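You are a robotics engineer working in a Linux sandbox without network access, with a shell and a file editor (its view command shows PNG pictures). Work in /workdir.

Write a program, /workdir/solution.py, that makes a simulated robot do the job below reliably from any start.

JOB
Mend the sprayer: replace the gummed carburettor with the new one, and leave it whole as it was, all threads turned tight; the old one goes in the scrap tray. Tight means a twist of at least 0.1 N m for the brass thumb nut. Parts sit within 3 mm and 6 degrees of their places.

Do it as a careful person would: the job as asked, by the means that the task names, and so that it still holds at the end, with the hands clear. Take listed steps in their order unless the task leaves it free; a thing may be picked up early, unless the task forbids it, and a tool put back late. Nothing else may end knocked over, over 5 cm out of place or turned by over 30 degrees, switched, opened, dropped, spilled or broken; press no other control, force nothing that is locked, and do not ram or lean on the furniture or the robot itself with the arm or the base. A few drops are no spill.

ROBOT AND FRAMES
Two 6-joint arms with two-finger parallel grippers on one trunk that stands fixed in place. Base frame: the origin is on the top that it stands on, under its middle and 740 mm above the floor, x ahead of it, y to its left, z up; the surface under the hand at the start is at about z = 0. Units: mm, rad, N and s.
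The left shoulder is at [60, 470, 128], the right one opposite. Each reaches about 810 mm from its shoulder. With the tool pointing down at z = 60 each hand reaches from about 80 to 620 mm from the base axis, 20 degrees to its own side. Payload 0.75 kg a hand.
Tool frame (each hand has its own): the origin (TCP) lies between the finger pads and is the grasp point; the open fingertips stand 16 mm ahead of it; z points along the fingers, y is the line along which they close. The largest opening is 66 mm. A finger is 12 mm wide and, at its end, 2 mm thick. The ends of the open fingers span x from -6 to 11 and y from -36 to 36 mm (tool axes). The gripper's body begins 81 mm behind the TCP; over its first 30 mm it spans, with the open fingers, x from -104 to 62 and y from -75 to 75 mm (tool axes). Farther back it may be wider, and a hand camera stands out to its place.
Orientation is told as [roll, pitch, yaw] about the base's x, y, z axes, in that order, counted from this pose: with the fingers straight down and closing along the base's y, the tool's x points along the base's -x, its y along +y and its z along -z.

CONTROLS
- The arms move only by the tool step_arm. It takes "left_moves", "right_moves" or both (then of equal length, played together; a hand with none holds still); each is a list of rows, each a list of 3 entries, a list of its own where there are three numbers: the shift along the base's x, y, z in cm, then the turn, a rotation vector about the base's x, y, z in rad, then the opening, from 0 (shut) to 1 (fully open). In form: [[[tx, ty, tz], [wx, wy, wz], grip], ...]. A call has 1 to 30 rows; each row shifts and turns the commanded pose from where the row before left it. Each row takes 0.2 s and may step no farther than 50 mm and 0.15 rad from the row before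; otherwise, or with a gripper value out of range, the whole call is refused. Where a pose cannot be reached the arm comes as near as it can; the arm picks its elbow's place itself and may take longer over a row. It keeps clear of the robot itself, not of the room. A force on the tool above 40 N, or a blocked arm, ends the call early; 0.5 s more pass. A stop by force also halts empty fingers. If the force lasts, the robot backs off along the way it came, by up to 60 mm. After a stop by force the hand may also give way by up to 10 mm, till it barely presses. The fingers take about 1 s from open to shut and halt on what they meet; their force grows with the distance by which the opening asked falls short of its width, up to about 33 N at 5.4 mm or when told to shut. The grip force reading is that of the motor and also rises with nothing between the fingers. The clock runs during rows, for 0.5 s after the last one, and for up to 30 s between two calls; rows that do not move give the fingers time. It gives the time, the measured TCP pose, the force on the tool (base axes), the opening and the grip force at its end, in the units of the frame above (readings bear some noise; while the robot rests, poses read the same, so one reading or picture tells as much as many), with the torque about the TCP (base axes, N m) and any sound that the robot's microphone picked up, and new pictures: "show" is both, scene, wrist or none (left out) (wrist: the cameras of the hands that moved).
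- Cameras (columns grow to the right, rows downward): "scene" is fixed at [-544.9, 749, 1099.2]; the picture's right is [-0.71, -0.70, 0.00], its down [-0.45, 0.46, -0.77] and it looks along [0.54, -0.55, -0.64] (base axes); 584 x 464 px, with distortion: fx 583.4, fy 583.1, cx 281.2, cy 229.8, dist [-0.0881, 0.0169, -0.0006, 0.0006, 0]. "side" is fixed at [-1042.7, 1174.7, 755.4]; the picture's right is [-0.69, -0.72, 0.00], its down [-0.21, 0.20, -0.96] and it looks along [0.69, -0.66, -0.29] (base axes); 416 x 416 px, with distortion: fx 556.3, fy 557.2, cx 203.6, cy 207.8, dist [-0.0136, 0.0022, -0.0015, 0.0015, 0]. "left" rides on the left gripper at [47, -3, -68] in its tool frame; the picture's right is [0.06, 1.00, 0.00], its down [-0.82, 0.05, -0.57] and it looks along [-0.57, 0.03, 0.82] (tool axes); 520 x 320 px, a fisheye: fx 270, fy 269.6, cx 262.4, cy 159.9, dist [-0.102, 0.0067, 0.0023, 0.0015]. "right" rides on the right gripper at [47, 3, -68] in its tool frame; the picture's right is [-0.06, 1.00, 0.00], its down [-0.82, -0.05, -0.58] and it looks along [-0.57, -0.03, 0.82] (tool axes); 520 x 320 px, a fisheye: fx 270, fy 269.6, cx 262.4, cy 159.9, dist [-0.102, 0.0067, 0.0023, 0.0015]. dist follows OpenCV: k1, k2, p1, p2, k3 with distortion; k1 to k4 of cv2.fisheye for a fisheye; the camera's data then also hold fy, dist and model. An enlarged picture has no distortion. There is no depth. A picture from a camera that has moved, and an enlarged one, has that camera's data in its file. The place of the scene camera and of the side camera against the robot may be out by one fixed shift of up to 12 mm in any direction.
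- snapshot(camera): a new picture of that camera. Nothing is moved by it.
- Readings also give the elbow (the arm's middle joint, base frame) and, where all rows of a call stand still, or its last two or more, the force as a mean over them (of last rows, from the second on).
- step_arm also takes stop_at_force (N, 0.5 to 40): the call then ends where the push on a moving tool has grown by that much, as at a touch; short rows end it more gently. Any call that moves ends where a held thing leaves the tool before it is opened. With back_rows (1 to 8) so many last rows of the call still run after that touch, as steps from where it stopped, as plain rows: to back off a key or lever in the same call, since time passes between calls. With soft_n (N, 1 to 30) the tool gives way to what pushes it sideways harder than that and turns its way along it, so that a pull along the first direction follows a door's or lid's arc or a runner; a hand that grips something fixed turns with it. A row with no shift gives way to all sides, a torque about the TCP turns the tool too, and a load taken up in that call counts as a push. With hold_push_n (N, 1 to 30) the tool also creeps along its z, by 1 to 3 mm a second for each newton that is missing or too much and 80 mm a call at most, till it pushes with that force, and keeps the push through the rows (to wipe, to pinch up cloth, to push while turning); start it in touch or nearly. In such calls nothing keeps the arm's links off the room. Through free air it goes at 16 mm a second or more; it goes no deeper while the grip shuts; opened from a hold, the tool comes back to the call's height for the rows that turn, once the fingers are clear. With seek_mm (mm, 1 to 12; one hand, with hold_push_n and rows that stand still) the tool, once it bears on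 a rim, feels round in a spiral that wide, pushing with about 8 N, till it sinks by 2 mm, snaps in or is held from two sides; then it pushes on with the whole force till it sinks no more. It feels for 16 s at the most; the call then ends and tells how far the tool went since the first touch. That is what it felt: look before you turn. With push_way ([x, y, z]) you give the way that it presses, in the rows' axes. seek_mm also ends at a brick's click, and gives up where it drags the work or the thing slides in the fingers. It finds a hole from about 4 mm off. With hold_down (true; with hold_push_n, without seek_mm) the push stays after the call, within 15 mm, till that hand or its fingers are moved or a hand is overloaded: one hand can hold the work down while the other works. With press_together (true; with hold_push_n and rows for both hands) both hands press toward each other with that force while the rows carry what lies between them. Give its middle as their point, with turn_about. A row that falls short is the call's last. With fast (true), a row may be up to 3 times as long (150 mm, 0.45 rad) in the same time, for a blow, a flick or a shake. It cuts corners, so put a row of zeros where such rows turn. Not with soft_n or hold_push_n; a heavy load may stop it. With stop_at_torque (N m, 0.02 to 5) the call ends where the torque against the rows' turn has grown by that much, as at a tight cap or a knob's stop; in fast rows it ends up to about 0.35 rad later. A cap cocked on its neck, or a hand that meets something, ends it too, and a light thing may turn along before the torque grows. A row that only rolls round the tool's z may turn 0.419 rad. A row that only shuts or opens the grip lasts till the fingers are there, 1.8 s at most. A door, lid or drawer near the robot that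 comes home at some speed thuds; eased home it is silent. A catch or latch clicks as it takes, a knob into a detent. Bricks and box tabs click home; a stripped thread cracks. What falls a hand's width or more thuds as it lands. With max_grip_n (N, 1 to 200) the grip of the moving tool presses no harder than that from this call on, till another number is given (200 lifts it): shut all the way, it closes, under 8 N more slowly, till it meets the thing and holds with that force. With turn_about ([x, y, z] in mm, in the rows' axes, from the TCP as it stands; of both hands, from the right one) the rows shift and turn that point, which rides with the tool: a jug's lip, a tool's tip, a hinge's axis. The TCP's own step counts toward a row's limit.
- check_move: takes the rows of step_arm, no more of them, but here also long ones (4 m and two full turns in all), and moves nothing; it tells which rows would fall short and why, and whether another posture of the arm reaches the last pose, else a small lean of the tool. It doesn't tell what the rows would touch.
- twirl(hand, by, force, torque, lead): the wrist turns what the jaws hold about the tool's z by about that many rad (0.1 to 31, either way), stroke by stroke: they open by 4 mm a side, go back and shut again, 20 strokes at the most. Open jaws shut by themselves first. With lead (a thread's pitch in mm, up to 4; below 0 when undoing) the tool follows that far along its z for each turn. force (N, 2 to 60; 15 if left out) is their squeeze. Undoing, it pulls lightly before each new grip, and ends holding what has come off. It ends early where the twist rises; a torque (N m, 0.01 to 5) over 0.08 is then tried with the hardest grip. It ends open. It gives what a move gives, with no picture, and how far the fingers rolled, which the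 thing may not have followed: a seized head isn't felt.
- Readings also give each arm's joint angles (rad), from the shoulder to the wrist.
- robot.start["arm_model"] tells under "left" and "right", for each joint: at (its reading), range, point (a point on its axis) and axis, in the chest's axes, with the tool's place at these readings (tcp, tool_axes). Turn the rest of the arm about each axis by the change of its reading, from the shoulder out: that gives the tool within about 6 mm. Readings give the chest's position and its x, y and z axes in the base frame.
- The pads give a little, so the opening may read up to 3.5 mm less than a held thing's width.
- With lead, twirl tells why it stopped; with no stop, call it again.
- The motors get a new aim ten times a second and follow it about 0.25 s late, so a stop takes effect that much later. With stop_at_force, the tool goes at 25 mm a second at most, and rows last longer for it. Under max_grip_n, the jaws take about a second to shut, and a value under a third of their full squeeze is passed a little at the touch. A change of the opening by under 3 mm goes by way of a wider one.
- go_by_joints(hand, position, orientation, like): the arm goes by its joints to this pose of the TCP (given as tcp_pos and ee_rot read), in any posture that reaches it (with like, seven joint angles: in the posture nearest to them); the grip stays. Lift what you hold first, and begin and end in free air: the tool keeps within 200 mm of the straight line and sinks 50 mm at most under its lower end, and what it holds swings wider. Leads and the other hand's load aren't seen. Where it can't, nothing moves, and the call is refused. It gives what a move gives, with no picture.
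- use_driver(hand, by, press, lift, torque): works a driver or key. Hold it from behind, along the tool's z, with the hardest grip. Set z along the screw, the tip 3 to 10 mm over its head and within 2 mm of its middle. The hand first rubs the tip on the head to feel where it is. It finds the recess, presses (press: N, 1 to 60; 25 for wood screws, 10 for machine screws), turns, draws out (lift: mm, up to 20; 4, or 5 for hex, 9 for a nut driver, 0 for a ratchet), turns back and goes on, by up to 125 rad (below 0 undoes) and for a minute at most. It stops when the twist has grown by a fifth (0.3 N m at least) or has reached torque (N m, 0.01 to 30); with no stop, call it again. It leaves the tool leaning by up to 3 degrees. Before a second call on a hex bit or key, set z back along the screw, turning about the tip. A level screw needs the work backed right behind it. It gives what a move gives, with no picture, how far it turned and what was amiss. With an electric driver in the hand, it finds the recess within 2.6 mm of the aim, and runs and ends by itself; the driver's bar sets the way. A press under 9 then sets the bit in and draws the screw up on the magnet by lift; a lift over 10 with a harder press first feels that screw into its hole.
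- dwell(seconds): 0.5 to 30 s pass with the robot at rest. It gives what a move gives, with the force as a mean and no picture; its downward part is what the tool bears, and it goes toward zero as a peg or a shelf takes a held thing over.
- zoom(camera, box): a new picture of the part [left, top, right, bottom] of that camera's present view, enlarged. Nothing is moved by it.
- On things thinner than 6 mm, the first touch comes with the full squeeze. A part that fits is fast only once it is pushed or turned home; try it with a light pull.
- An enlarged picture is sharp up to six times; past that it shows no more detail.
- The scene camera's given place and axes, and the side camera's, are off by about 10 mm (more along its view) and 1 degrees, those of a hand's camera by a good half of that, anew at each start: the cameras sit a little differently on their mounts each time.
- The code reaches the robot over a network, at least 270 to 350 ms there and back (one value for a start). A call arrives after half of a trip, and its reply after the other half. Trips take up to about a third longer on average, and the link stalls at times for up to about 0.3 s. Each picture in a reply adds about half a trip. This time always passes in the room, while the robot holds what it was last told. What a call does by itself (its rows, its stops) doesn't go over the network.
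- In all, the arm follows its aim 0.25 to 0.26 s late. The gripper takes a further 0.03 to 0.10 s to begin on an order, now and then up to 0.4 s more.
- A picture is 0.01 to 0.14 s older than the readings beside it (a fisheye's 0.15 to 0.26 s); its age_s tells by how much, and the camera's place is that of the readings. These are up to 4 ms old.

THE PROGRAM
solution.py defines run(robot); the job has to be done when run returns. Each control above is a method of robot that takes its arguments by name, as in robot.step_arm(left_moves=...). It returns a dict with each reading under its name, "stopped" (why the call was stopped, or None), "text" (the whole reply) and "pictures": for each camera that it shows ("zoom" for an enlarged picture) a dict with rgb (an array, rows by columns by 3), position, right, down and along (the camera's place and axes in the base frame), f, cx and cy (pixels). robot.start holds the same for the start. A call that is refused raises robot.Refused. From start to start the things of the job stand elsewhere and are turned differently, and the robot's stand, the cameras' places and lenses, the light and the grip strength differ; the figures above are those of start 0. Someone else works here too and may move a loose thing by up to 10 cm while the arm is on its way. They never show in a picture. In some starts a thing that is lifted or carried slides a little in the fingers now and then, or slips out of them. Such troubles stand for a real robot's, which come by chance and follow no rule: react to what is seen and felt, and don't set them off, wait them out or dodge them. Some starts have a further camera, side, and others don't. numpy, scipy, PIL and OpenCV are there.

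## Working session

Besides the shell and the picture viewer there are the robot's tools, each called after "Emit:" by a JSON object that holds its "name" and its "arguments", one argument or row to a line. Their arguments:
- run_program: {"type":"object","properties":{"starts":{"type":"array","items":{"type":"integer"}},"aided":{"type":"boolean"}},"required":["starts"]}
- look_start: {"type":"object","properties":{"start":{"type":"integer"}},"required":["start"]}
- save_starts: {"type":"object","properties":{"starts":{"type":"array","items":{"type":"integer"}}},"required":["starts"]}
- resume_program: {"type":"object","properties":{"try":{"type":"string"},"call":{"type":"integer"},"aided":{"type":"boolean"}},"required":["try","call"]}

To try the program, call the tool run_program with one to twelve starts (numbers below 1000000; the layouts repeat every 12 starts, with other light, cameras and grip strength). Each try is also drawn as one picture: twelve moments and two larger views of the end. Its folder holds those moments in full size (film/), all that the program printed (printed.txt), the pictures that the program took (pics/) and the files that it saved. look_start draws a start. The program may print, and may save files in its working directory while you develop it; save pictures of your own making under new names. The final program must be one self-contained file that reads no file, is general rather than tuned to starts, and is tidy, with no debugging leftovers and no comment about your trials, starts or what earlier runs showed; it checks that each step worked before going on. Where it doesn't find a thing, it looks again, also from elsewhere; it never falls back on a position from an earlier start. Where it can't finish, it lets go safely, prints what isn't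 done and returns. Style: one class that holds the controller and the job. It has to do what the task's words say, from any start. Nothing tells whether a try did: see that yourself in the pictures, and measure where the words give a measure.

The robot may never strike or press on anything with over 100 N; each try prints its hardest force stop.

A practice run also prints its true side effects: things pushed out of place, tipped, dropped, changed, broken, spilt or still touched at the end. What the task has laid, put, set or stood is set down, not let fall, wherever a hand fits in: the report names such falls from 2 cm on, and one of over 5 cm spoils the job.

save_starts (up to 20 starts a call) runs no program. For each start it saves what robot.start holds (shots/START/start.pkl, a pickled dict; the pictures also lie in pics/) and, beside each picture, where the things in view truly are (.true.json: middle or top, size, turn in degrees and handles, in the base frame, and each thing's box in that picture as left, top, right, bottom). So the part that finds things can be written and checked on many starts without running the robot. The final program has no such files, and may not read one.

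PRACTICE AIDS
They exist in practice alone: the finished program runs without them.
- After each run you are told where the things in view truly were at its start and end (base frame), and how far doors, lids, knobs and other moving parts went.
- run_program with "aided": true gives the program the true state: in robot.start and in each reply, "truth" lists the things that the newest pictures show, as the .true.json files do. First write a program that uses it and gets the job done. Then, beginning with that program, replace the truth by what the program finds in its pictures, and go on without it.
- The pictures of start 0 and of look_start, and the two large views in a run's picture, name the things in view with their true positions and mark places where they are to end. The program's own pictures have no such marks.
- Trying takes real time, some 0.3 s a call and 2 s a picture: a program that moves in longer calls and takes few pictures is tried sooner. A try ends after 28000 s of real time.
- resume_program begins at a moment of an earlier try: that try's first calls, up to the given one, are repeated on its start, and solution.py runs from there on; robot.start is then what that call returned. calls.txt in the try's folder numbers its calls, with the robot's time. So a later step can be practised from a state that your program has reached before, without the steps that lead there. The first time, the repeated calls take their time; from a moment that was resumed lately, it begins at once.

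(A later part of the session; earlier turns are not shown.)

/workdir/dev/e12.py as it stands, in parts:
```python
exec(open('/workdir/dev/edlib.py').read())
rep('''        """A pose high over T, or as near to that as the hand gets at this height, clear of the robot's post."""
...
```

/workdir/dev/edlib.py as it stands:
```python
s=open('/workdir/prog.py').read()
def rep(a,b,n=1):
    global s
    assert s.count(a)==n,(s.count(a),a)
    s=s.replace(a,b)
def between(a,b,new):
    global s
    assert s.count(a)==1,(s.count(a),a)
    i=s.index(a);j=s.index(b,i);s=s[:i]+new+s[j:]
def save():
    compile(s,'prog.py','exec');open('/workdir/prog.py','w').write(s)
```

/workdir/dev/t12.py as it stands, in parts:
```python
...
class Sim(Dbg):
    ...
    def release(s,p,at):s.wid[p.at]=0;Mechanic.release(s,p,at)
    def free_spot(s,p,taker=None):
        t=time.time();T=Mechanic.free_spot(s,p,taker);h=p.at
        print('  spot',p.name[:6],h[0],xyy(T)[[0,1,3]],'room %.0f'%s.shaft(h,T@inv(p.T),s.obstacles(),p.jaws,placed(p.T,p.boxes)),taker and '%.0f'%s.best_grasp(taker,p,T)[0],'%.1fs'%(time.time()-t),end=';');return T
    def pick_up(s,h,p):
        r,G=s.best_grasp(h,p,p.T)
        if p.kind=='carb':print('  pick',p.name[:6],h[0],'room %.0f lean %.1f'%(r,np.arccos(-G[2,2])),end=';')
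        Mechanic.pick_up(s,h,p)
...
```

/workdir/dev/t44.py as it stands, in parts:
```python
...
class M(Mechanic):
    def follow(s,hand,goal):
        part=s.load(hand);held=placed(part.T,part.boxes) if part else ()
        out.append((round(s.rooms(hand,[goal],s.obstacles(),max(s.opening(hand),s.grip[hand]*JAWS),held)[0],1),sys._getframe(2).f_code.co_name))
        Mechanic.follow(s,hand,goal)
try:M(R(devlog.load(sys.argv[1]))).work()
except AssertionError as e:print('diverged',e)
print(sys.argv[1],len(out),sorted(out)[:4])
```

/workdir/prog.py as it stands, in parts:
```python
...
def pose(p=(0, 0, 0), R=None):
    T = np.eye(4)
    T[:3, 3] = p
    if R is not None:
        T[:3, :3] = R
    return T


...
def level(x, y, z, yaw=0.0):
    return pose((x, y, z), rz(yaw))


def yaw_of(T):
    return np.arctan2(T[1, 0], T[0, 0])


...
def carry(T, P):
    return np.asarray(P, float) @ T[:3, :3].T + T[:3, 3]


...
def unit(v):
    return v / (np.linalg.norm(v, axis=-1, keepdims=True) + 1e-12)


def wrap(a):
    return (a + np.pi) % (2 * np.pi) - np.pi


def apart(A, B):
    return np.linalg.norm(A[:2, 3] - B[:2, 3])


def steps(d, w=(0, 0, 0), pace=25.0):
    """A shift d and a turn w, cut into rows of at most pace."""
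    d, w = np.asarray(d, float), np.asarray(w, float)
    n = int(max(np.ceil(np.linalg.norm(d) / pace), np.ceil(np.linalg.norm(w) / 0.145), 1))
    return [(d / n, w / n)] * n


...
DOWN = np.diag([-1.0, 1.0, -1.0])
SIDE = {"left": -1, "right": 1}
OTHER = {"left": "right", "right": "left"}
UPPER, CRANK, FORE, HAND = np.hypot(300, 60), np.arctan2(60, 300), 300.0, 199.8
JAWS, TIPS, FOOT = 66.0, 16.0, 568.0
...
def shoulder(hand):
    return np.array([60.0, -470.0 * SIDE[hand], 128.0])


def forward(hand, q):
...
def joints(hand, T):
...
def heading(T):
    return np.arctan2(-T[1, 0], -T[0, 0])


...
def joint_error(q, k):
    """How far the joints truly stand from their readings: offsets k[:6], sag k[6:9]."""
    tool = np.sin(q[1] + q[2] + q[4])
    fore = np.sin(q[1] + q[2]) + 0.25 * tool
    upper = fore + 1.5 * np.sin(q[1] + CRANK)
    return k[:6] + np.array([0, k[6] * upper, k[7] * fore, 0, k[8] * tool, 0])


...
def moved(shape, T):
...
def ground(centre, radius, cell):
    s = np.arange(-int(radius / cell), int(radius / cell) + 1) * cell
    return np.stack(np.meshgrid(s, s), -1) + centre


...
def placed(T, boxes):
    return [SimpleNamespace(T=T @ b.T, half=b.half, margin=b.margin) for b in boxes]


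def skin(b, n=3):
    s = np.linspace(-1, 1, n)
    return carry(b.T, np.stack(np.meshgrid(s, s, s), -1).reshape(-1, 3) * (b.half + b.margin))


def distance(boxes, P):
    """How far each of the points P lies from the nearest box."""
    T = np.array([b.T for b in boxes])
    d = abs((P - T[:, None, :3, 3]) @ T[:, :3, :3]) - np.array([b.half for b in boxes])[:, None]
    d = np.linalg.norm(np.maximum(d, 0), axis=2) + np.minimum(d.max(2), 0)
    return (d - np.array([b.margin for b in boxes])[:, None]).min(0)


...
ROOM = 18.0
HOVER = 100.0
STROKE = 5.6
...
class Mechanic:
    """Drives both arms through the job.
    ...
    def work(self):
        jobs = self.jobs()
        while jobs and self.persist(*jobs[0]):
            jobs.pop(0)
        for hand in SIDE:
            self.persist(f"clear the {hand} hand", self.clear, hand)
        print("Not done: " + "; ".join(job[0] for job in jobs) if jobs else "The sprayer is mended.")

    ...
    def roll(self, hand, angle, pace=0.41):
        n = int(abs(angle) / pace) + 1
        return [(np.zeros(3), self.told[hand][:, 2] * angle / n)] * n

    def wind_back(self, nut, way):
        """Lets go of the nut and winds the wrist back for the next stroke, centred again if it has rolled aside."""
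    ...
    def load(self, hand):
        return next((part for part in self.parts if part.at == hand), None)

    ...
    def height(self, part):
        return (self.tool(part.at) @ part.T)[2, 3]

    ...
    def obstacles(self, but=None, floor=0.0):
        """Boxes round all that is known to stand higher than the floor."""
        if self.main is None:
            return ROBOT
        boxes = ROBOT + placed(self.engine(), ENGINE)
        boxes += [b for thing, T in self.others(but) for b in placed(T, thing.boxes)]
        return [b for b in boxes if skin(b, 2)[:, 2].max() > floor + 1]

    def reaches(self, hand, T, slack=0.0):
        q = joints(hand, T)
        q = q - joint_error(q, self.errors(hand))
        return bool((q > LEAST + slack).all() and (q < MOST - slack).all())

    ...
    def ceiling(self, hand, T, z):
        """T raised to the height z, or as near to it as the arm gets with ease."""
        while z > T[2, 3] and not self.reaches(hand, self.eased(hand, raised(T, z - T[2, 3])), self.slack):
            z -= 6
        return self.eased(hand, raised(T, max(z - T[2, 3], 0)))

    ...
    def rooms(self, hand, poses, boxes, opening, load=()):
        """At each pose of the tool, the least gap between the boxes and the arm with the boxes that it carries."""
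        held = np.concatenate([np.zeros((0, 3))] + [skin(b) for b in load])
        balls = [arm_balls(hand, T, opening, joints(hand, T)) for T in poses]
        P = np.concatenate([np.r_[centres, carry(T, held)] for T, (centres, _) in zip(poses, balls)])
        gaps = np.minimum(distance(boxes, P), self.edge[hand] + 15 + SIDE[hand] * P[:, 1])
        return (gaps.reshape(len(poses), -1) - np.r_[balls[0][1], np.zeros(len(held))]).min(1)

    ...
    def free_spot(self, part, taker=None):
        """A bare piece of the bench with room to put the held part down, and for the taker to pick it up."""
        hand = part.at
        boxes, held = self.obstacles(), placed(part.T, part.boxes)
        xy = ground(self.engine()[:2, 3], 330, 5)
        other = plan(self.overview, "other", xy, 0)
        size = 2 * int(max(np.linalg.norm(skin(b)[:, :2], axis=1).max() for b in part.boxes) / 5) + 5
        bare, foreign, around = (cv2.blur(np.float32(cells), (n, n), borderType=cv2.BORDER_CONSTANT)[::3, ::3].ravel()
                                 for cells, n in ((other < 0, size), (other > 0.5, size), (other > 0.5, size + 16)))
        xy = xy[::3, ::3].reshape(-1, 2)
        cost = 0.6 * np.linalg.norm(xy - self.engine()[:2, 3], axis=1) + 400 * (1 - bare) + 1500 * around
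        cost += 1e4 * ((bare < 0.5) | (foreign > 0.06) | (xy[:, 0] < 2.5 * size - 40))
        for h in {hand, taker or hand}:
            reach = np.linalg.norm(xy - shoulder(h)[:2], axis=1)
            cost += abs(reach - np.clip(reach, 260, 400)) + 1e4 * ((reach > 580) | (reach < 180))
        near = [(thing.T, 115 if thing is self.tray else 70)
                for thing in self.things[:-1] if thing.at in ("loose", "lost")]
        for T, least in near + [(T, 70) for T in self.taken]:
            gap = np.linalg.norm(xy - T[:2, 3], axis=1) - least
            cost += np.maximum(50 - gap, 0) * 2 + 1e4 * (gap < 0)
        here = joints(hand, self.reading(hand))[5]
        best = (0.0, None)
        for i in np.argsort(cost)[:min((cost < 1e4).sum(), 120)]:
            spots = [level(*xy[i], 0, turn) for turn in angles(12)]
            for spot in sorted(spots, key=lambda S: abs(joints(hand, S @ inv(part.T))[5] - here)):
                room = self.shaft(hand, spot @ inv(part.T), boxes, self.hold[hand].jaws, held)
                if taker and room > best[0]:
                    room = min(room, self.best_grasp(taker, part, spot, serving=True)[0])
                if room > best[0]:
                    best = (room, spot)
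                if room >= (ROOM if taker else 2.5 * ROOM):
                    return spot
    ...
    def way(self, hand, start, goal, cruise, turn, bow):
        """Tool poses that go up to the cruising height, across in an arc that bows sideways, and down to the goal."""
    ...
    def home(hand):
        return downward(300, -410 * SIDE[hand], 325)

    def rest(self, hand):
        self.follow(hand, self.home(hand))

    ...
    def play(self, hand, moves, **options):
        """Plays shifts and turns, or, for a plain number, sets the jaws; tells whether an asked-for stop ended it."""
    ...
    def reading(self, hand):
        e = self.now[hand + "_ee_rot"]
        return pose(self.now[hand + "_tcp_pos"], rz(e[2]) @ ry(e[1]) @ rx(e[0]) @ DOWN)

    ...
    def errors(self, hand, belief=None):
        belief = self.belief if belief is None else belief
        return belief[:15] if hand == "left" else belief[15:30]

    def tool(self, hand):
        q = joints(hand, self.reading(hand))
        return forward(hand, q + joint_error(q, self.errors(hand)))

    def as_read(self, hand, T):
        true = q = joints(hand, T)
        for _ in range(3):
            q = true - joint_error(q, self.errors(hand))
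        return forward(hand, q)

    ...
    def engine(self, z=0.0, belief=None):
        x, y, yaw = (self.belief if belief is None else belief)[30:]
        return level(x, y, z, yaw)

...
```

```bash
cd /workdir; cat > dev/t45.py <<'EOF'
# kinematic test of the planner on made-up layouts: python3 dev/t45.py FIRST LAST
import sys;sys.path[:0]=['/workdir/dev','/workdir']
import glob,io,contextlib,pickle,time
from types import SimpleNamespace as NS
import prog
from prog import *
np.set_printoptions(precision=0,suppress=True)
def xyy(T):return np.r_[T[:2,3],np.degrees(yaw_of(T))]
def plan_(views,colour,xy,z):
    m=views
    out=np.where((xy[...,0]>-55)&(xy[...,0]<540)&(abs(xy[...,1])<580),-1,1).astype(np.float32)
    P=np.concatenate([xy,np.full(xy.shape[:-1]+(1,),5.)],-1).reshape(-1,3)
    out[(distance(m.first_boxes,P)<12).reshape(out.shape)]=0
    return out
prog.plan=plan_
class Kin:
    calls=0
    class Refused(Exception):pass
    def __init__(s,m):s.m=m;s.now=dict(m.now);s.T={h:m.reading(h) for h in SIDE};s.now['t']=0;s.start=m.robot.start
    def step_arm(s,**k):
        m=s.m;h='left' if 'left_moves' in k else 'right';rows=k[h+'_moves'];T=s.T[h].copy();n=dict(s.now);n['stopped']=None;n['text']=''
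        assert 0<len(rows)<=30
        who=sys._getframe(2).f_code.co_name;P=[]
        for d,w,g in rows:
            assert np.linalg.norm(d)<=5 and np.linalg.norm(w)<=.419
            if np.linalg.norm(w)>.15:assert np.linalg.norm(d)==0 and np.linalg.norm(np.cross(unit(np.array(w)),T[:3,2]))<.03,(w,T[:3,2])
            q0=joints(h,T)
            T[:3,3]+=np.array(d)*10;T[:3,:3]=Rotation.from_rotvec(w).as_matrix()@T[:3,:3];n['t']+=.2
            q=joints(h,T)
            if abs(q-q0).max()>.6 or abs(q[5])>3.05 or q[4]>2.19 or q[2]-CRANK<.27:m.notes.append('LIMIT %s %s %s %s'%(who,h,T[:3,3],np.round(q,2).tolist()))
            P.append(forward(h,q+joint_error(q,m.errors(h))))
        if who in('follow','look_around','confirms'):
            p=m.load(h);r=m.rooms(h,P,m.obstacles(),max(g*66,m.wid[h]),placed(p.T,p.boxes) if p else ()).min();m.least=min(m.least,r)
        s.T[h]=T;n['t']+=.9;s.calls+=1
        n[h+'_tcp_pos']=T[:3,3].copy();n[h+'_ee_rot']=Rotation.from_matrix(T[:3,:3]@DOWN).as_euler('xyz')
        n[h+'_opening']=max(g*66,m.wid[h]);n[h+'_grip_force']=30 if m.wid[h]>g*66 else 0;s.now=n
        return n
class Sim(Mechanic):
    def jobs(s):return Mechanic.jobs(s)[1:]
    def look(s,h,load=True):pass
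    def shove(s,th):
        if any(th is t for t in s.moved) or s.rng.random()>s.p:return False
        s.moved.append(th)
        for _ in range(99):
            a=s.rng.uniform(0,7);r=s.rng.uniform(40,100);T=pose((r*np.cos(a),r*np.sin(a),0))@th.T
            if s.free(th,T):th.T=T;return True
    def free(s,th,T,gap=3):
        P=np.concatenate([carry(T,skin(b,5)) for b in th.boxes])
        return distance(s.obstacles(th),P).min()>gap and P[:,0].min()>-55 and abs(P[:,1]).max()<560 and all(apart(T,o.T)>(95 if s.tray in(o,th) else 0) for o in s.things if o.at=='loose' and o is not th)
    def recognise(s,p,v,near):s.shove(p);return True
    def seek(s,th):th.at='loose'
    def measure(s,p,v):return True
    def stays(s,p,v):
        if s.old.at in SIDE and s.shove(p):p.at='lost';return False
        return True
    def inspect(s,h,v=None):return True
    def sits(s,p,*a):return True
    def check_hold(s,p):pass
    def grasp(s,h,g,force=200):s.wid[h]=g.width;Mechanic.grasp(s,h,g,force)
    def comes_off(s):s.k+=1;return s.k%2==0 and s.k<5
    def lower(s,p,z,force=7,touch=True):s.play(p.at,steps((0,0,z-s.height(p)),pace=3));return 0
    def run_down(s,n):
        for k in range(2):s.wind_back(n,1);s.play(s.main,[0]);s.play(s.main,s.roll(s.main,STROKE))
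    def tighten(s,n):s.wid[s.main]=0;s.play(s.main,[36]);return True
    def release(s,p,at):s.wid[p.at]=0;Mechanic.release(s,p,at)
    def pick_up(s,p,r,G,h):
        s.picks+=1
        if r<3:s.notes.append('pick %s room %.0f at %s'%(p.name[:10],r,xyy(p.T)))
        Mechanic.pick_up(s,p,r,G,h)
c=pickle.load(open('runs/048_start400/ck1.pkl','rb'));start=pickle.load(open('runs/048_start400/log.pkl','rb'))[2]
ENG=[(155,-60,90),(155,-40,90),(145,40,-90),(145,-60,-90),(155,60,90),(150,0,90),(150,0,-90),(200,50,90),(200,-50,-90),(150,100,-90),(150,-100,90),(180,40,0),(180,-40,180)]
for k in range(int(sys.argv[1]),int(sys.argv[2])):
    m=Sim(NS(start=start));m.rng=rng=np.random.default_rng(k)
    x,y,a=ENG[k%len(ENG)];m.belief[30:]=x,y,np.radians(a);m.main='left' if y>0 else 'right'
    m.now=dict(start)
    for h in SIDE:m.now[h+'_tcp_pos']=m.home(h)[:3,3];m.now[h+'_ee_rot']=np.zeros(3)
    m.leaflet.at,m.leaflet.T='loose',level(x+rng.uniform(210,300),rng.uniform(-80,90),0,np.radians(rng.uniform(-110,-75)))
    for th in(m.tray,m.new):
        while True:
            T=level(rng.uniform(0,300),rng.uniform(-330,390),0,rng.uniform(0,7))
            if apart(T,m.engine())<360 and m.free(th,T,15):break
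        th.at,th.T='loose',T
    desc='eng %s new %s tray %s leaf %s'%(ENG[k%len(ENG)],xyy(m.new.T),xyy(m.tray.T),xyy(m.leaflet.T))
    m.overview=m;m.first_boxes=m.obstacles()
    m.wid={h:0 for h in SIDE};m.k=0;t0=time.time()
    m.p=.3;m.moved=[];m.notes=[];m.least=99;m.picks=0
    m.robot=Kin(m);m.now=m.robot.now;o=io.StringIO()
    with contextlib.redirect_stdout(o):m.work()
    o=list(dict.fromkeys(o.getvalue().split('\n')[:-1]));bad=o!=['The sprayer is mended.']
    if bad or m.notes or m.least<3:print(k,desc,'least %.0f picks %d cpu %.0f'%(m.least,m.picks,time.time()-t0),[x[:100] for x in o] if bad else '',list(dict.fromkeys(m.notes))[:2],flush=True)
    else:print(k,'ok',flush=True)
EOF
(timeout 550 python dev/t45.py 0 39 > /tmp/a.txt 2>&1 &  timeout 550 python dev/t45.py 39 78 > /tmp/b.txt 2>&1; wait); cat /tmp/a.txt /tmp/b.txt | grep -c " ok$";  cat /tmp/a.txt /tmp/b.txt | grep -v " ok$" | cut -c1-520
```

```text
28
3 eng (145, -60, -90) new [129.  92. -64.] tray [ 175. -262.  174.] leaf [363. -40. -82.] least 25 picks 0 cpu 110 ['Trying to take off the filter housing: there is no free place for the filter housing', 'Trying to clear the right hand: there is no free place for the filter housing', 'Not done: take off the filter housing; put the gummed carburettor in the scrap tray; fit the new car'] []
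5 eng (150, 0, 90) new [ 81. 303.  26.] tray [ 203. -286. -137.] leaf [432.  57. -92.] least 9 picks 1 cpu 59 ['Trying to fit the new carburettor: there is no free place for the new carburettor', 'Not done: fit the new carburettor; refit the filter housing; refit the filter foam; refit the filter'] ['LIMIT follow right [150.  21. 262.] [1.39, 0.65, 0.46, -0.0, 2.03, 2.8]']
6 eng (150, 0, -90) new [ 20. 294. -28.] tray [  37. -196. -161.] leaf [408. -22. -97.] least 7 picks 9 cpu 30  ['LIMIT follow right [150.  21. 262.] [1.39, 0.65, 0.46, 0.0, 2.03, 2.8]', 'LIMIT follow right [150.  22. 270.] [1.39, 0.75, 0.24, 0.0, 2.15, -2.8]']
44 eng (150, 0, 90) new [ 83. 162. -52.] tray [ 157. -188.   73.] leaf [371. -36. -96.] least -12 picks 10 cpu 42  ['LIMIT follow right [150.  21. 262.] [1.39, 0.65, 0.46, -0.0, 2.03, 2.8]', 'LIMIT follow right [150.  22. 270.] [1.39, 0.75, 0.24, -0.0, 2.15, -2.8]']
45 eng (150, 0, -90) new [ 189. -296.   22.] tray [141. 254. -13.] leaf [412.  10. -83.] least 7 picks 10 cpu 21  ['LIMIT follow right [150.  21. 262.] [1.39, 0.65, 0.46, 0.0, 2.03, 2.8]', 'LIMIT follow right [150.  22. 270.] [1.39, 0.75, 0.24, 0.0, 2.15, -2.8]']
54 eng (145, 40, -90) new [  43. -205.  -52.] tray [ 173. -268. -177.] leaf [ 375.    8. -107.] least 5 picks 11 cpu 27 ['Trying to fit the new carburettor: there is no free way for the hand', 'The sprayer is mended.'] []
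57 eng (150, 0, 90) new [158. 162.  95.] tray [ 101. -195. -166.] leaf [422.  -0. -81.] least 9 picks 1 cpu 40 ['Trying to fit the new carburettor: there is no free place for the new carburettor', 'Not done: fit the new carburettor; refit the filter housing; refit the filter foam; refit the filter'] ['LIMIT follow right [150.  21. 262.] [1.39, 0.65, 0.46, 0.0, 2.03, 2.8]']
```

```bash
cd /workdir; wc -l /tmp/a.txt /tmp/b.txt; cat > /tmp/dbg3.py <<'EOF'
import sys
src=open('/workdir/dev/t45.py').read()
src=src.replace("    def pick_up(s,p,r,G,h):","""    def free_spot(s,p,taker=None):
        t=time.time()
        try:r=Mechanic.free_spot(s,p,taker)
        except RuntimeError:print('FAIL',p.name,taker,'%.1f'%(time.time()-t),file=sys.stderr);sys.exit()
        print(p.name,taker,xyy(r),'%.1f'%(time.time()-t),file=sys.stderr);return r
    def pick_up(s,p,r,G,h):""")
exec(src)
EOF
python /tmp/dbg3.py 3 4; python /tmp/dbg3.py 57 58;  python /tmp/dbg3.py 54 55
```

```text
  16 /tmp/a.txt
  19 /tmp/b.txt
  35 total
54 eng (145, 40, -90) new [  43. -205.  -52.] tray [ 173. -268. -177.] leaf [ 375.    8. -107.] least 5 picks 11 cpu 24 ['Trying to fit the new carburettor: there is no free way for the hand', 'The sprayer is mended.'] []thumb nut None [  10. -210. -150.] 1.1
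thumb nut None [ 340. -360.  -60.] 5.2
filter cover None [ 430. -345.   60.] 5.6
FAIL filter housing None 4.9
thumb nut None [ 255. -135.  -30.] 0.3
thumb nut None [ 255. -255. -150.] 0.1
filter cover None [ 375. -315.  -90.] 4.9
filter housing None [ 300. -195.   90.] 4.9
FAIL new carburettor right 2.7
thumb nut None [ 40. 175. 150.] 3.0
thumb nut None [160. 220.  60.] 1.2
filter cover None [265. 295. -30.] 0.2
filter housing None [ 55. 280. -90.] 1.1
gummed carburettor right [ 70. -95. 180.] 3.0
new carburettor left [ 55. -95.  30.] 0.3
new carburettor left [  10.  100. -150.] 3.2
```

```bash
cd /workdir; cat > dev/e13.py <<'EOF'
exec(open('/workdir/dev/edlib.py').read())
rep('''        xy = ground(self.engine()[:2, 3], 330, 5)
''','''        xy = ground(self.engine()[:2, 3], 435, 5)
''')
rep('''        for i in np.argsort(cost)[:min((cost < 1e4).sum(), 120)]:
            spots''','''        for tried, i in enumerate(np.argsort(cost)[:(cost < 1e4).sum()]):
            if tried >= 120 and best[0] > 0.5 * ROOM:
                break
            spots''')
save()
EOF
python dev/e13.py; python /tmp/dbg3.py 3 4; python /tmp/dbg3.py 57 58
sed -i 's/(150,0,90),(150,0,-90),/(150,-25,90),(150,25,-90),/' dev/t45.py
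nohup python dev/t45.py 0 65 > /tmp/a.txt 2>&1 &
nohup python dev/t45.py 65 130 > /tmp/b.txt 2>&1 &
```

```text
3 eng (145, -60, -90) new [129.  92. -64.] tray [ 175. -262.  174.] leaf [363. -40. -82.] least -2 picks 8 cpu 14  []thumb nut None [  10. -210. -150.] 1.2
thumb nut None [ 310. -375.  180.] 3.2
filter cover None [ 430. -360.   60.] 0.6
filter housing None [ 355. -450. -120.] 5.0
filter cover right [ 430. -345.   60.] 0.6
thumb nut None [ 255. -135.  -30.] 0.4
thumb nut None [ 255. -255. -150.] 0.2
filter cover None [ 360. -330.  120.] 0.4
filter housing None [ 255. -375.   30.] 0.3
FAIL new carburettor right 2.7
```

```bash
cd /workdir; python - <<'EOF'
import ast,re
s=open('prog.py').read();t=ast.parse(s)
names=[]
for n in t.body:
    if isinstance(n,ast.FunctionDef):names.append(n.name)
    if isinstance(n,ast.ClassDef):names+=[m.name for m in n.body if isinstance(m,ast.FunctionDef)]
    if isinstance(n,ast.Assign):names+=[x.id for tg in n.targets for x in ast.walk(tg) if isinstance(x,ast.Name)]
print([n for n in names if len(re.findall(r'\b%s\b'%n,s))<2])
for f in ast.walk(t):
    if isinstance(f,ast.FunctionDef):
        used={x.id for x in ast.walk(f) if isinstance(x,ast.Name) and isinstance(x.ctx,ast.Load)}
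        st={x.id for x in ast.walk(f) if isinstance(x,ast.Name) and isinstance(x.ctx,ast.Store)}|{a.arg for a in f.args.args}
        u=[x for x in st-used if x not in('_','self')]
        if u:print(f.name,u)
attrs=set(re.findall(r'self\.(\w+)',s));print([a for a in attrs if len(re.findall(r'\.%s\b'%a,s))<2 and 'def '+a not in s])
EOF
sleep 540; cat /tmp/a.txt /tmp/b.txt | grep -c " ok$";  cat /tmp/a.txt /tmp/b.txt | grep -v " ok$" | cut -c1-420
```

```text
['__init__', 'run']
[]
50
3 eng (145, -60, -90) new [129.  92. -64.] tray [ 175. -262.  174.] leaf [363. -40. -82.] least -2 picks 8 cpu 18  []
5 eng (150, -25, 90) new [ 81. 303.  26.] tray [ 203. -286. -137.] leaf [432.  57. -92.] least 10 picks 10 cpu 26  ['pick new carbur room 2 at [213. 117. 150.]']
18 eng (150, -25, 90) new [188. 129.  51.] tray [  8. 201. -90.] leaf [ 396.   42. -100.] least -3 picks 8 cpu 16  ['pick gummed car room 3 at [240.  65. 180.]', 'pick new carbur room 2 at [240.  65. 180.]']
20 eng (200, 50, 90) new [  99. -266. -172.] tray [242. 256.   2.] leaf [ 435.   -2. -106.] least 23 picks 3 cpu 49 ['Trying to fit the new carburettor: there is no free way for the hand', 'Not done: fit the new carburettor; refit the filter housing; refit the filter foam; refit the filter'] []
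22 eng (150, 100, -90) new [ 157.  244. -133.] tray [143. -93.  87.] leaf [ 393.  -46. -107.] least 26 picks 10 cpu 8 ['Trying to refit the filter housing: there is no room for a hand at the filter housing', 'Not done: refit the filter housing; refit the filter foam; refit the filter cover; tighten the first'] ['pick filter hou room -17 at [440. 206. -30.]', 'pick filter hou room -22 at [440. 206. -30.]']
24 eng (180, 40, 0) new [132. 185. 149.] tray [ 113. -203. -102.] leaf [420. -11. -90.] least 18 picks 11 cpu 16  ['pick gummed car room 1 at [134. -91.  90.]']
70 eng (150, -25, 90) new [   6. -270.   57.] tray [ 94. 186.  67.] leaf [394.  43. -99.] least -3 picks 11 cpu 19  ['pick gummed car room 3 at [240.  65. 180.]']
83 eng (150, -25, 90) new [ 42. 281.  17.] tray [156. 219. -50.] leaf [388. -72. -88.] least -0 picks 9 cpu 19  ['pick new carbur room 1 at [  30.   95. -120.]']
```

```bash
cd /workdir; sleep 570; cat /tmp/a.txt /tmp/b.txt | wc -l
```

```text
126
```

```bash
cd /workdir; sleep 200; cat /tmp/a.txt /tmp/b.txt | wc -l;  cat /tmp/a.txt /tmp/b.txt | grep "Trying\|LIMIT" | cut -c1-460
```

```text
130
20 eng (200, 50, 90) new [  99. -266. -172.] tray [242. 256.   2.] leaf [ 435.   -2. -106.] least 23 picks 3 cpu 49 ['Trying to fit the new carburettor: there is no free way for the hand', 'Not done: fit the new carburettor; refit the filter housing; refit the filter foam; refit the filter'] []
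22 eng (150, 100, -90) new [ 157.  244. -133.] tray [143. -93.  87.] leaf [ 393.  -46. -107.] least 26 picks 10 cpu 8 ['Trying to refit the filter housing: there is no room for a hand at the filter housing', 'Not done: refit the filter housing; refit the filter foam; refit the filter cover; tighten the first'] ['pick filter hou room -17 at [440. 206. -30.]', 'pick filter hou room -22 at [440. 206. -30.]']
44 eng (150, -25, 90) new [237. 322.  83.] tray [  86. -224.  -50.] leaf [371. -36. -96.] least -0 picks 8 cpu 31 ['Trying to tighten the second nut: there is no free way for the hand', 'The sprayer is mended.'] ['pick new carbur room 1 at [  30.   95. -120.]']
54 eng (145, 40, -90) new [  43. -205.  -52.] tray [ 173. -268. -177.] leaf [ 375.    8. -107.] least 5 picks 11 cpu 25 ['Trying to fit the new carburettor: there is no free way for the hand', 'The sprayer is mended.'] []
```

```bash
cd /workdir; cat > /tmp/dbg4.py <<'EOF'
import sys
src=open('/workdir/dev/t45.py').read()
src=src.replace("    def pick_up(s,p,r,G,h):","""    def follow(s,hand,goal):
        try:Mechanic.follow(s,hand,goal)
        except RuntimeError:
            start,part=s.tool(hand),s.load(hand);boxes,held=s.obstacles(),placed(part.T,part.boxes) if part else ()
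            opening=max(s.opening(hand),s.grip[hand]*JAWS);first,last=s.rooms(hand,[start,goal],boxes,opening,held)
            a,b=joints(hand,start),joints(hand,goal);turn=SIDE[hand]*(b[0]-a[0]-b[5]+a[5]);turn+=wrap(heading(goal)-heading(start)-turn)
            E=lambda *a:print(*a,file=sys.stderr)
            E(hand,part and part.name,start[:3,3],np.round(a,2).tolist(),goal[:3,3],np.round(b,2).tolist(),first,last,turn,sys._getframe(2).f_code.co_name)
            for bow,cruise in product((0,60,-60,130,-130),(0,210,330)):
                P=s.way(hand,start,goal,cruise,turn,bow);r=s.rooms(hand,P,boxes,opening,held)
                bad=[(i,np.round(joints(hand,T),2).tolist()) for i,T in enumerate(P) if 2<=i<len(P)-1 and not s.reaches(hand,T)]
                E(bow,cruise,'%.0f'%r.min(),r.argmin(),len(P),P[r.argmin()][:3,3],len(bad),bad[:1])
            sys.exit()
    def pick_up(s,p,r,G,h):""")
exec(src)
EOF
for k in 20 44 54; do python /tmp/dbg4.py $k $((k+1)); done
```

```text
left new carburettor [ 106. -167.   94.] [1.56, 0.88, 0.66, -0.2, 1.25, -2.6] [209.  50. 276.] [1.08, 0.48, 0.77, 0.4, 2.05, 1.23] 38.566841844974036 37.21558813185676 4.188790204786391 slide_on
0 0 -38 24 35 [180. -11.  94.] 16 [(8, [1.59, 0.97, 0.5, -0.4, 1.62, -1.72])]
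0 210 -38 24 35 [180. -11.  94.] 16 [(8, [1.59, 0.97, 0.5, -0.4, 1.62, -1.72])]
0 330 -38 25 35 [183.  -4. 108.] 16 [(8, [1.59, 0.97, 0.5, -0.4, 1.62, -1.72])]
60 0 -30 20 35 [115. -14. 118.] 0 []
60 210 -29 19 35 [111. -20. 108.] 0 []
60 330 -29 19 35 [111. -20. 108.] 0 []
-60 0 -24 26 35 [221. -14.  94.] 22 [(5, [1.55, 0.99, 0.47, -0.34, 1.48, -2.12])]
-60 210 -24 26 35 [221. -14.  94.] 22 [(5, [1.55, 0.99, 0.47, -0.34, 1.48, -2.12])]
-60 330 -24 26 35 [221. -14.  94.] 22 [(5, [1.55, 0.99, 0.47, -0.34, 1.48, -2.12])]
130 0 -25 15 35 [ 36. -18. 155.] 0 []
130 210 -25 15 35 [ 36. -18. 156.] 0 []
130 330 -25 15 35 [ 36. -18. 156.] 0 []
-130 0 -26 28 35 [248. -10.  94.] 26 [(3, [1.54, 0.97, 0.5, -0.27, 1.38, -2.38])]
-130 210 -26 28 35 [248. -10.  94.] 26 [(3, [1.54, 0.97, 0.5, -0.27, 1.38, -2.38])]
-130 330 -26 28 35 [248. -10.  94.] 26 [(3, [1.54, 0.97, 0.5, -0.27, 1.38, -2.38])]
right None [149. -48. 260.] [1.36, 0.27, 1.11, 0.0, 1.77, 2.8] [ 359. -370.  120.] [0.32, -0.08, 2.03, 0.0, 1.19, 2.94] 27.87554045078832 55.328542495490865 -1.17992664555645 pick_up
0 0 10 11 19 [ 281. -250.  110.] 6 [(8, [1.0, -0.0, 1.98, 0.0, 1.16, 2.95])]
0 210 10 11 19 [ 281. -250.  110.] 6 [(8, [1.0, -0.0, 1.98, 0.0, 1.16, 2.95])]
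0 330 10 11 19 [ 281. -250.  110.] 6 [(8, [1.0, -0.0, 1.98, 0.0, 1.16, 2.95])]
60 0 -22 17 23 [ 347. -287.  110.] 2 [(17, [0.57, 0.01, 1.96, 0.0, 1.17, 2.95])]
60 210 -22 17 23 [ 347. -287.  110.] 2 [(17, [0.57, 0.01, 1.96, 0.0, 1.17, 2.95])]
60 330 -22 17 23 [ 347. -287.  110.] 2 [(17, [0.57, 0.01, 1.96, 0.0, 1.17, 2.95])]
-60 0 2 5 23 [ 162. -132.  110.] 12 [(5, [1.28, 0.05, 1.91, 0.0, 1.18, 2.95])]
-60 210 2 5 23 [ 162. -132.  110.] 12 [(5, [1.28, 0.05, 1.91, 0.0, 1.18, 2.95])]
-60 330 2 5 23 [ 162. -132.  110.] 12 [(5, [1.28, 0.05, 1.91, 0.0, 1.18, 2.95])]
130 0 -37 18 28 [ 384. -207.  165.] 4 [(21, [0.57, 0.14, 1.8, 0.0, 1.21, 2.95])]
130 210 -35 21 28 [ 381. -264.  110.] 4 [(21, [0.57, 0.14, 1.8, 0.0, 1.21, 2.95])]
130 330 -35 21 28 [ 381. -264.  110.] 4 [(21, [0.57, 0.14, 1.8, 0.0, 1.21, 2.95])]
-130 0 4 5 28 [ 131. -134.  110.] 16 [(5, [1.36, 0.02, 1.95, 0.0, 1.17, 2.99])]
-130 210 4 5 28 [ 131. -134.  110.] 16 [(5, [1.36, 0.02, 1.95, 0.0, 1.17, 2.99])]
-130 330 4 5 28 [ 131. -134.  110.] 16 [(5, [1.36, 0.02, 1.95, 0.0, 1.17, 2.99])]
left None [ 57. -98.  86.] [1.58, 0.87, 0.67, 0.0, 1.6, 0.53] [  45. -168.   84.] [1.67, 0.91, 0.66, -0.24, 1.25, -2.49] 29.64349929909328 5.853417168721393 -3.1415926535897802 pick_up
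0 0 4 20 27 [  47. -153.   84.] 21 [(3, [1.58, 0.98, 0.47, 0.01, 1.73, 0.27])]
0 210 4 20 27 [  47. -153.   84.] 21 [(3, [1.58, 0.98, 0.47, 0.01, 1.73, 0.27])]
0 330 4 20 27 [  47. -153.   84.] 21 [(3, [1.58, 0.98, 0.47, 0.01, 1.73, 0.27])]
60 0 6 26 27 [  45. -168.   84.] 21 [(3, [1.55, 1.01, 0.4, 0.01, 1.76, 0.24])]
60 210 6 26 27 [  45. -168.   84.] 21 [(3, [1.55, 1.01, 0.4, 0.01, 1.76, 0.24])]
60 330 6 26 27 [  45. -168.   84.] 21 [(3, [1.55, 1.01, 0.4, 0.01, 1.76, 0.24])]
-60 0 -28 17 27 [  -3. -136.   84.] 21 [(3, [1.6, 0.95, 0.52, 0.01, 1.7, 0.29])]
-60 210 -28 17 27 [  -3. -136.   84.] 21 [(3, [1.6, 0.95, 0.52, 0.01, 1.7, 0.29])]
-60 330 -28 17 27 [  -3. -136.   84.] 21 [(3, [1.6, 0.95, 0.52, 0.01, 1.7, 0.29])]
130 0 -2 10 27 [ 171. -144.   84.] 21 [(3, [1.52, 1.11, 0.2, 0.01, 1.86, 0.21])]
130 210 -2 10 27 [ 171. -144.   84.] 21 [(3, [1.52, 1.11, 0.2, 0.01, 1.86, 0.21])]
130 330 -2 10 27 [ 171. -144.   84.] 21 [(3, [1.52, 1.11, 0.2, 0.01, 1.86, 0.21])]
-130 0 -45 20 27 [ -31. -140.   84.] 20 [(4, [1.66, 0.98, 0.46, 0.01, 1.75, 0.22])]
-130 210 -45 20 27 [ -31. -140.   84.] 20 [(4, [1.66, 0.98, 0.46, 0.01, 1.75, 0.22])]
-130 330 -45 20 27 [ -31. -140.   84.] 20 [(4, [1.66, 0.98, 0.46, 0.01, 1.75, 0.22])]
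```

```bash
cd /workdir; cat > dev/e14.py <<'EOF'
exec(open('/workdir/dev/edlib.py').read())
between('''    def travel(self, hand, goal):
''','''    @staticmethod
    def home(hand):''','''    def route(self, hand, start, goal):
        """The lowest way from start to goal that leaves room for the hand and its load, or None."""
        part = self.load(hand)
        boxes, held = self.obstacles(), placed(part.T, part.boxes) if part else ()
        opening = max(self.opening(hand), self.grip[hand] * JAWS)
        first, last = self.rooms(hand, [start, goal], boxes, opening, held)
        if last < -15:
            return None
        a, b = joints(hand, start), joints(hand, goal)
        turn = SIDE[hand] * (b[0] - a[0] - b[5] + a[5])
        turn += wrap(heading(goal) - heading(start) - turn)
        best = (-999.0, None)
        for bow, cruise in product((0, 60, -60, 130, -130), (0, 150, 210, 280, 330)):
            poses = self.way(hand, start, goal, cruise, turn, bow)
            rooms = self.rooms(hand, poses, boxes, opening, held)
            if rooms.min() > min(first, last, 5) - 3 and all(self.reaches(hand, T) for T in poses[2:-1]):
                needs = [min(1.3 * ROOM, first + 0.2 * apart(T, start), last + 0.2 * apart(T, goal)) for T in poses]
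                best = max(best, ((rooms - needs).min(), poses), key=lambda r: r[0])
                if best[0] > -3:
                    break
        return best[1]

    def drawn_in(self, hand, T):
        """T, moved up and along the arm to where the wrist can turn freely."""
        xy = shoulder(hand)[:2] + 380 * unit(T[:2, 3] - shoulder(hand)[:2])
        return self.ceiling(hand, pose((*xy, HOVER), T[:3, :3]), 300)

    def travel(self, hand, goal):
        """Takes the hand to the goal, with the other hand out of the way."""
        if apart(self.tool(OTHER[hand]), self.home(OTHER[hand])) > 40:
            self.rest(OTHER[hand])
        self.follow(hand, goal)

    def follow(self, hand, goal):
        """Goes to the goal directly, or else with the arm drawn in between."""
        start = self.tool(hand)
        for stops in ([start, goal], [start, self.drawn_in(hand, start), self.drawn_in(hand, goal), goal]):
            legs = [self.route(hand, A, B) for A, B in zip(stops, stops[1:])]
            if all(legs):
                break
        else:
            raise RuntimeError("there is no free way for the hand")
        read = [self.as_read(hand, T) for leg in legs for T in leg]
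        self.play(hand, [step for A, B in zip(read, read[1:]) if np.linalg.norm(A - B) > 1e-3
                         for step in steps(*between(A, B), pace=32)])

''')
save()
EOF
python dev/e14.py; for k in 20 44 54; do python dev/t45.py $k $((k+1)); done
```

```text
20 ok
44 eng (150, -25, 90) new [237. 322.  83.] tray [  86. -224.  -50.] leaf [371. -36. -96.] least -0 picks 7 cpu 25  ['pick new carbur room 1 at [  30.   95. -120.]']
54 ok
```

```bash
cd /workdir; cp prog.py dev/prog_v12.py; nohup python dev/t45.py 130 169 > /tmp/a.txt 2>&1 &
cd /workdir; nohup python dev/t45.py 169 208 > /tmp/b.txt 2>&1 &
sleep 575; cat /tmp/a.txt /tmp/b.txt | wc -l;  cat /tmp/a.txt /tmp/b.txt | grep "Trying\|LIMIT\|Error" | cut -c1-460
```

```text
65
157 eng (155, -40, 90) new [ 53. 111.  90.] tray [ 124. -278.  -14.] leaf [389.  67. -96.] least 21 picks 9 cpu 12 ['Trying to fit the new carburettor: there is no room for a hand at the new carburettor', 'Not done: fit the new carburettor; refit the filter housing; refit the filter foam; refit the filter'] ['pick new carbur room -9 at [124.  94.  90.]', 'pick new carbur room -14 at [124.  94.  90.]']
170 eng (155, -40, 90) new [   8. -290.  -96.] tray [ 289. -196.   30.] leaf [436.  83. -80.] least 27 picks 11 cpu 9 ['Trying to refit the filter cover: there is no room for a hand at the filter cover', 'Not done: refit the filter cover; tighten the first nut; tighten the second nut'] ['pick filter cov room -8 at [ 360. -266.   30.]']
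195 eng (155, -60, 90) new [  10. -122.    3.] tray [181. 277.  39.] leaf [368. -66. -83.] least 21 picks 10 cpu 7 ['Trying to fit the new carburettor: there is no room for a hand at the new carburettor', 'Not done: fit the new carburettor; refit the filter housing; refit the filter foam; refit the filter'] ['pick new carbur room -8 at [  10. -122.    3.]', 'pick new carbur room -13 at [  10. -122.    3.]']
```

```bash
cd /workdir; sleep 100; cat /tmp/a.txt /tmp/b.txt | wc -l;  cat /tmp/a.txt /tmp/b.txt | grep "Trying\|LIMIT\|Error" | cut -c1-200; pgrep -f t45; cat solution.py
```

```text
78
157 eng (155, -40, 90) new [ 53. 111.  90.] tray [ 124. -278.  -14.] leaf [389.  67. -96.] least 21 picks 9 cpu 12 ['Trying to fit the new carburettor: there is no room for a hand at the new carburett
170 eng (155, -40, 90) new [   8. -290.  -96.] tray [ 289. -196.   30.] leaf [436.  83. -80.] least 27 picks 11 cpu 9 ['Trying to refit the filter cover: there is no room for a hand at the filter cove
195 eng (155, -60, 90) new [  10. -122.    3.] tray [181. 277.  39.] leaf [368. -66. -83.] least 21 picks 10 cpu 7 ['Trying to fit the new carburettor: there is no room for a hand at the new carburett
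import sys
sys.path.insert(0,'/workdir/dev')
import dbg2
def run(robot):dbg2.main(robot)
```

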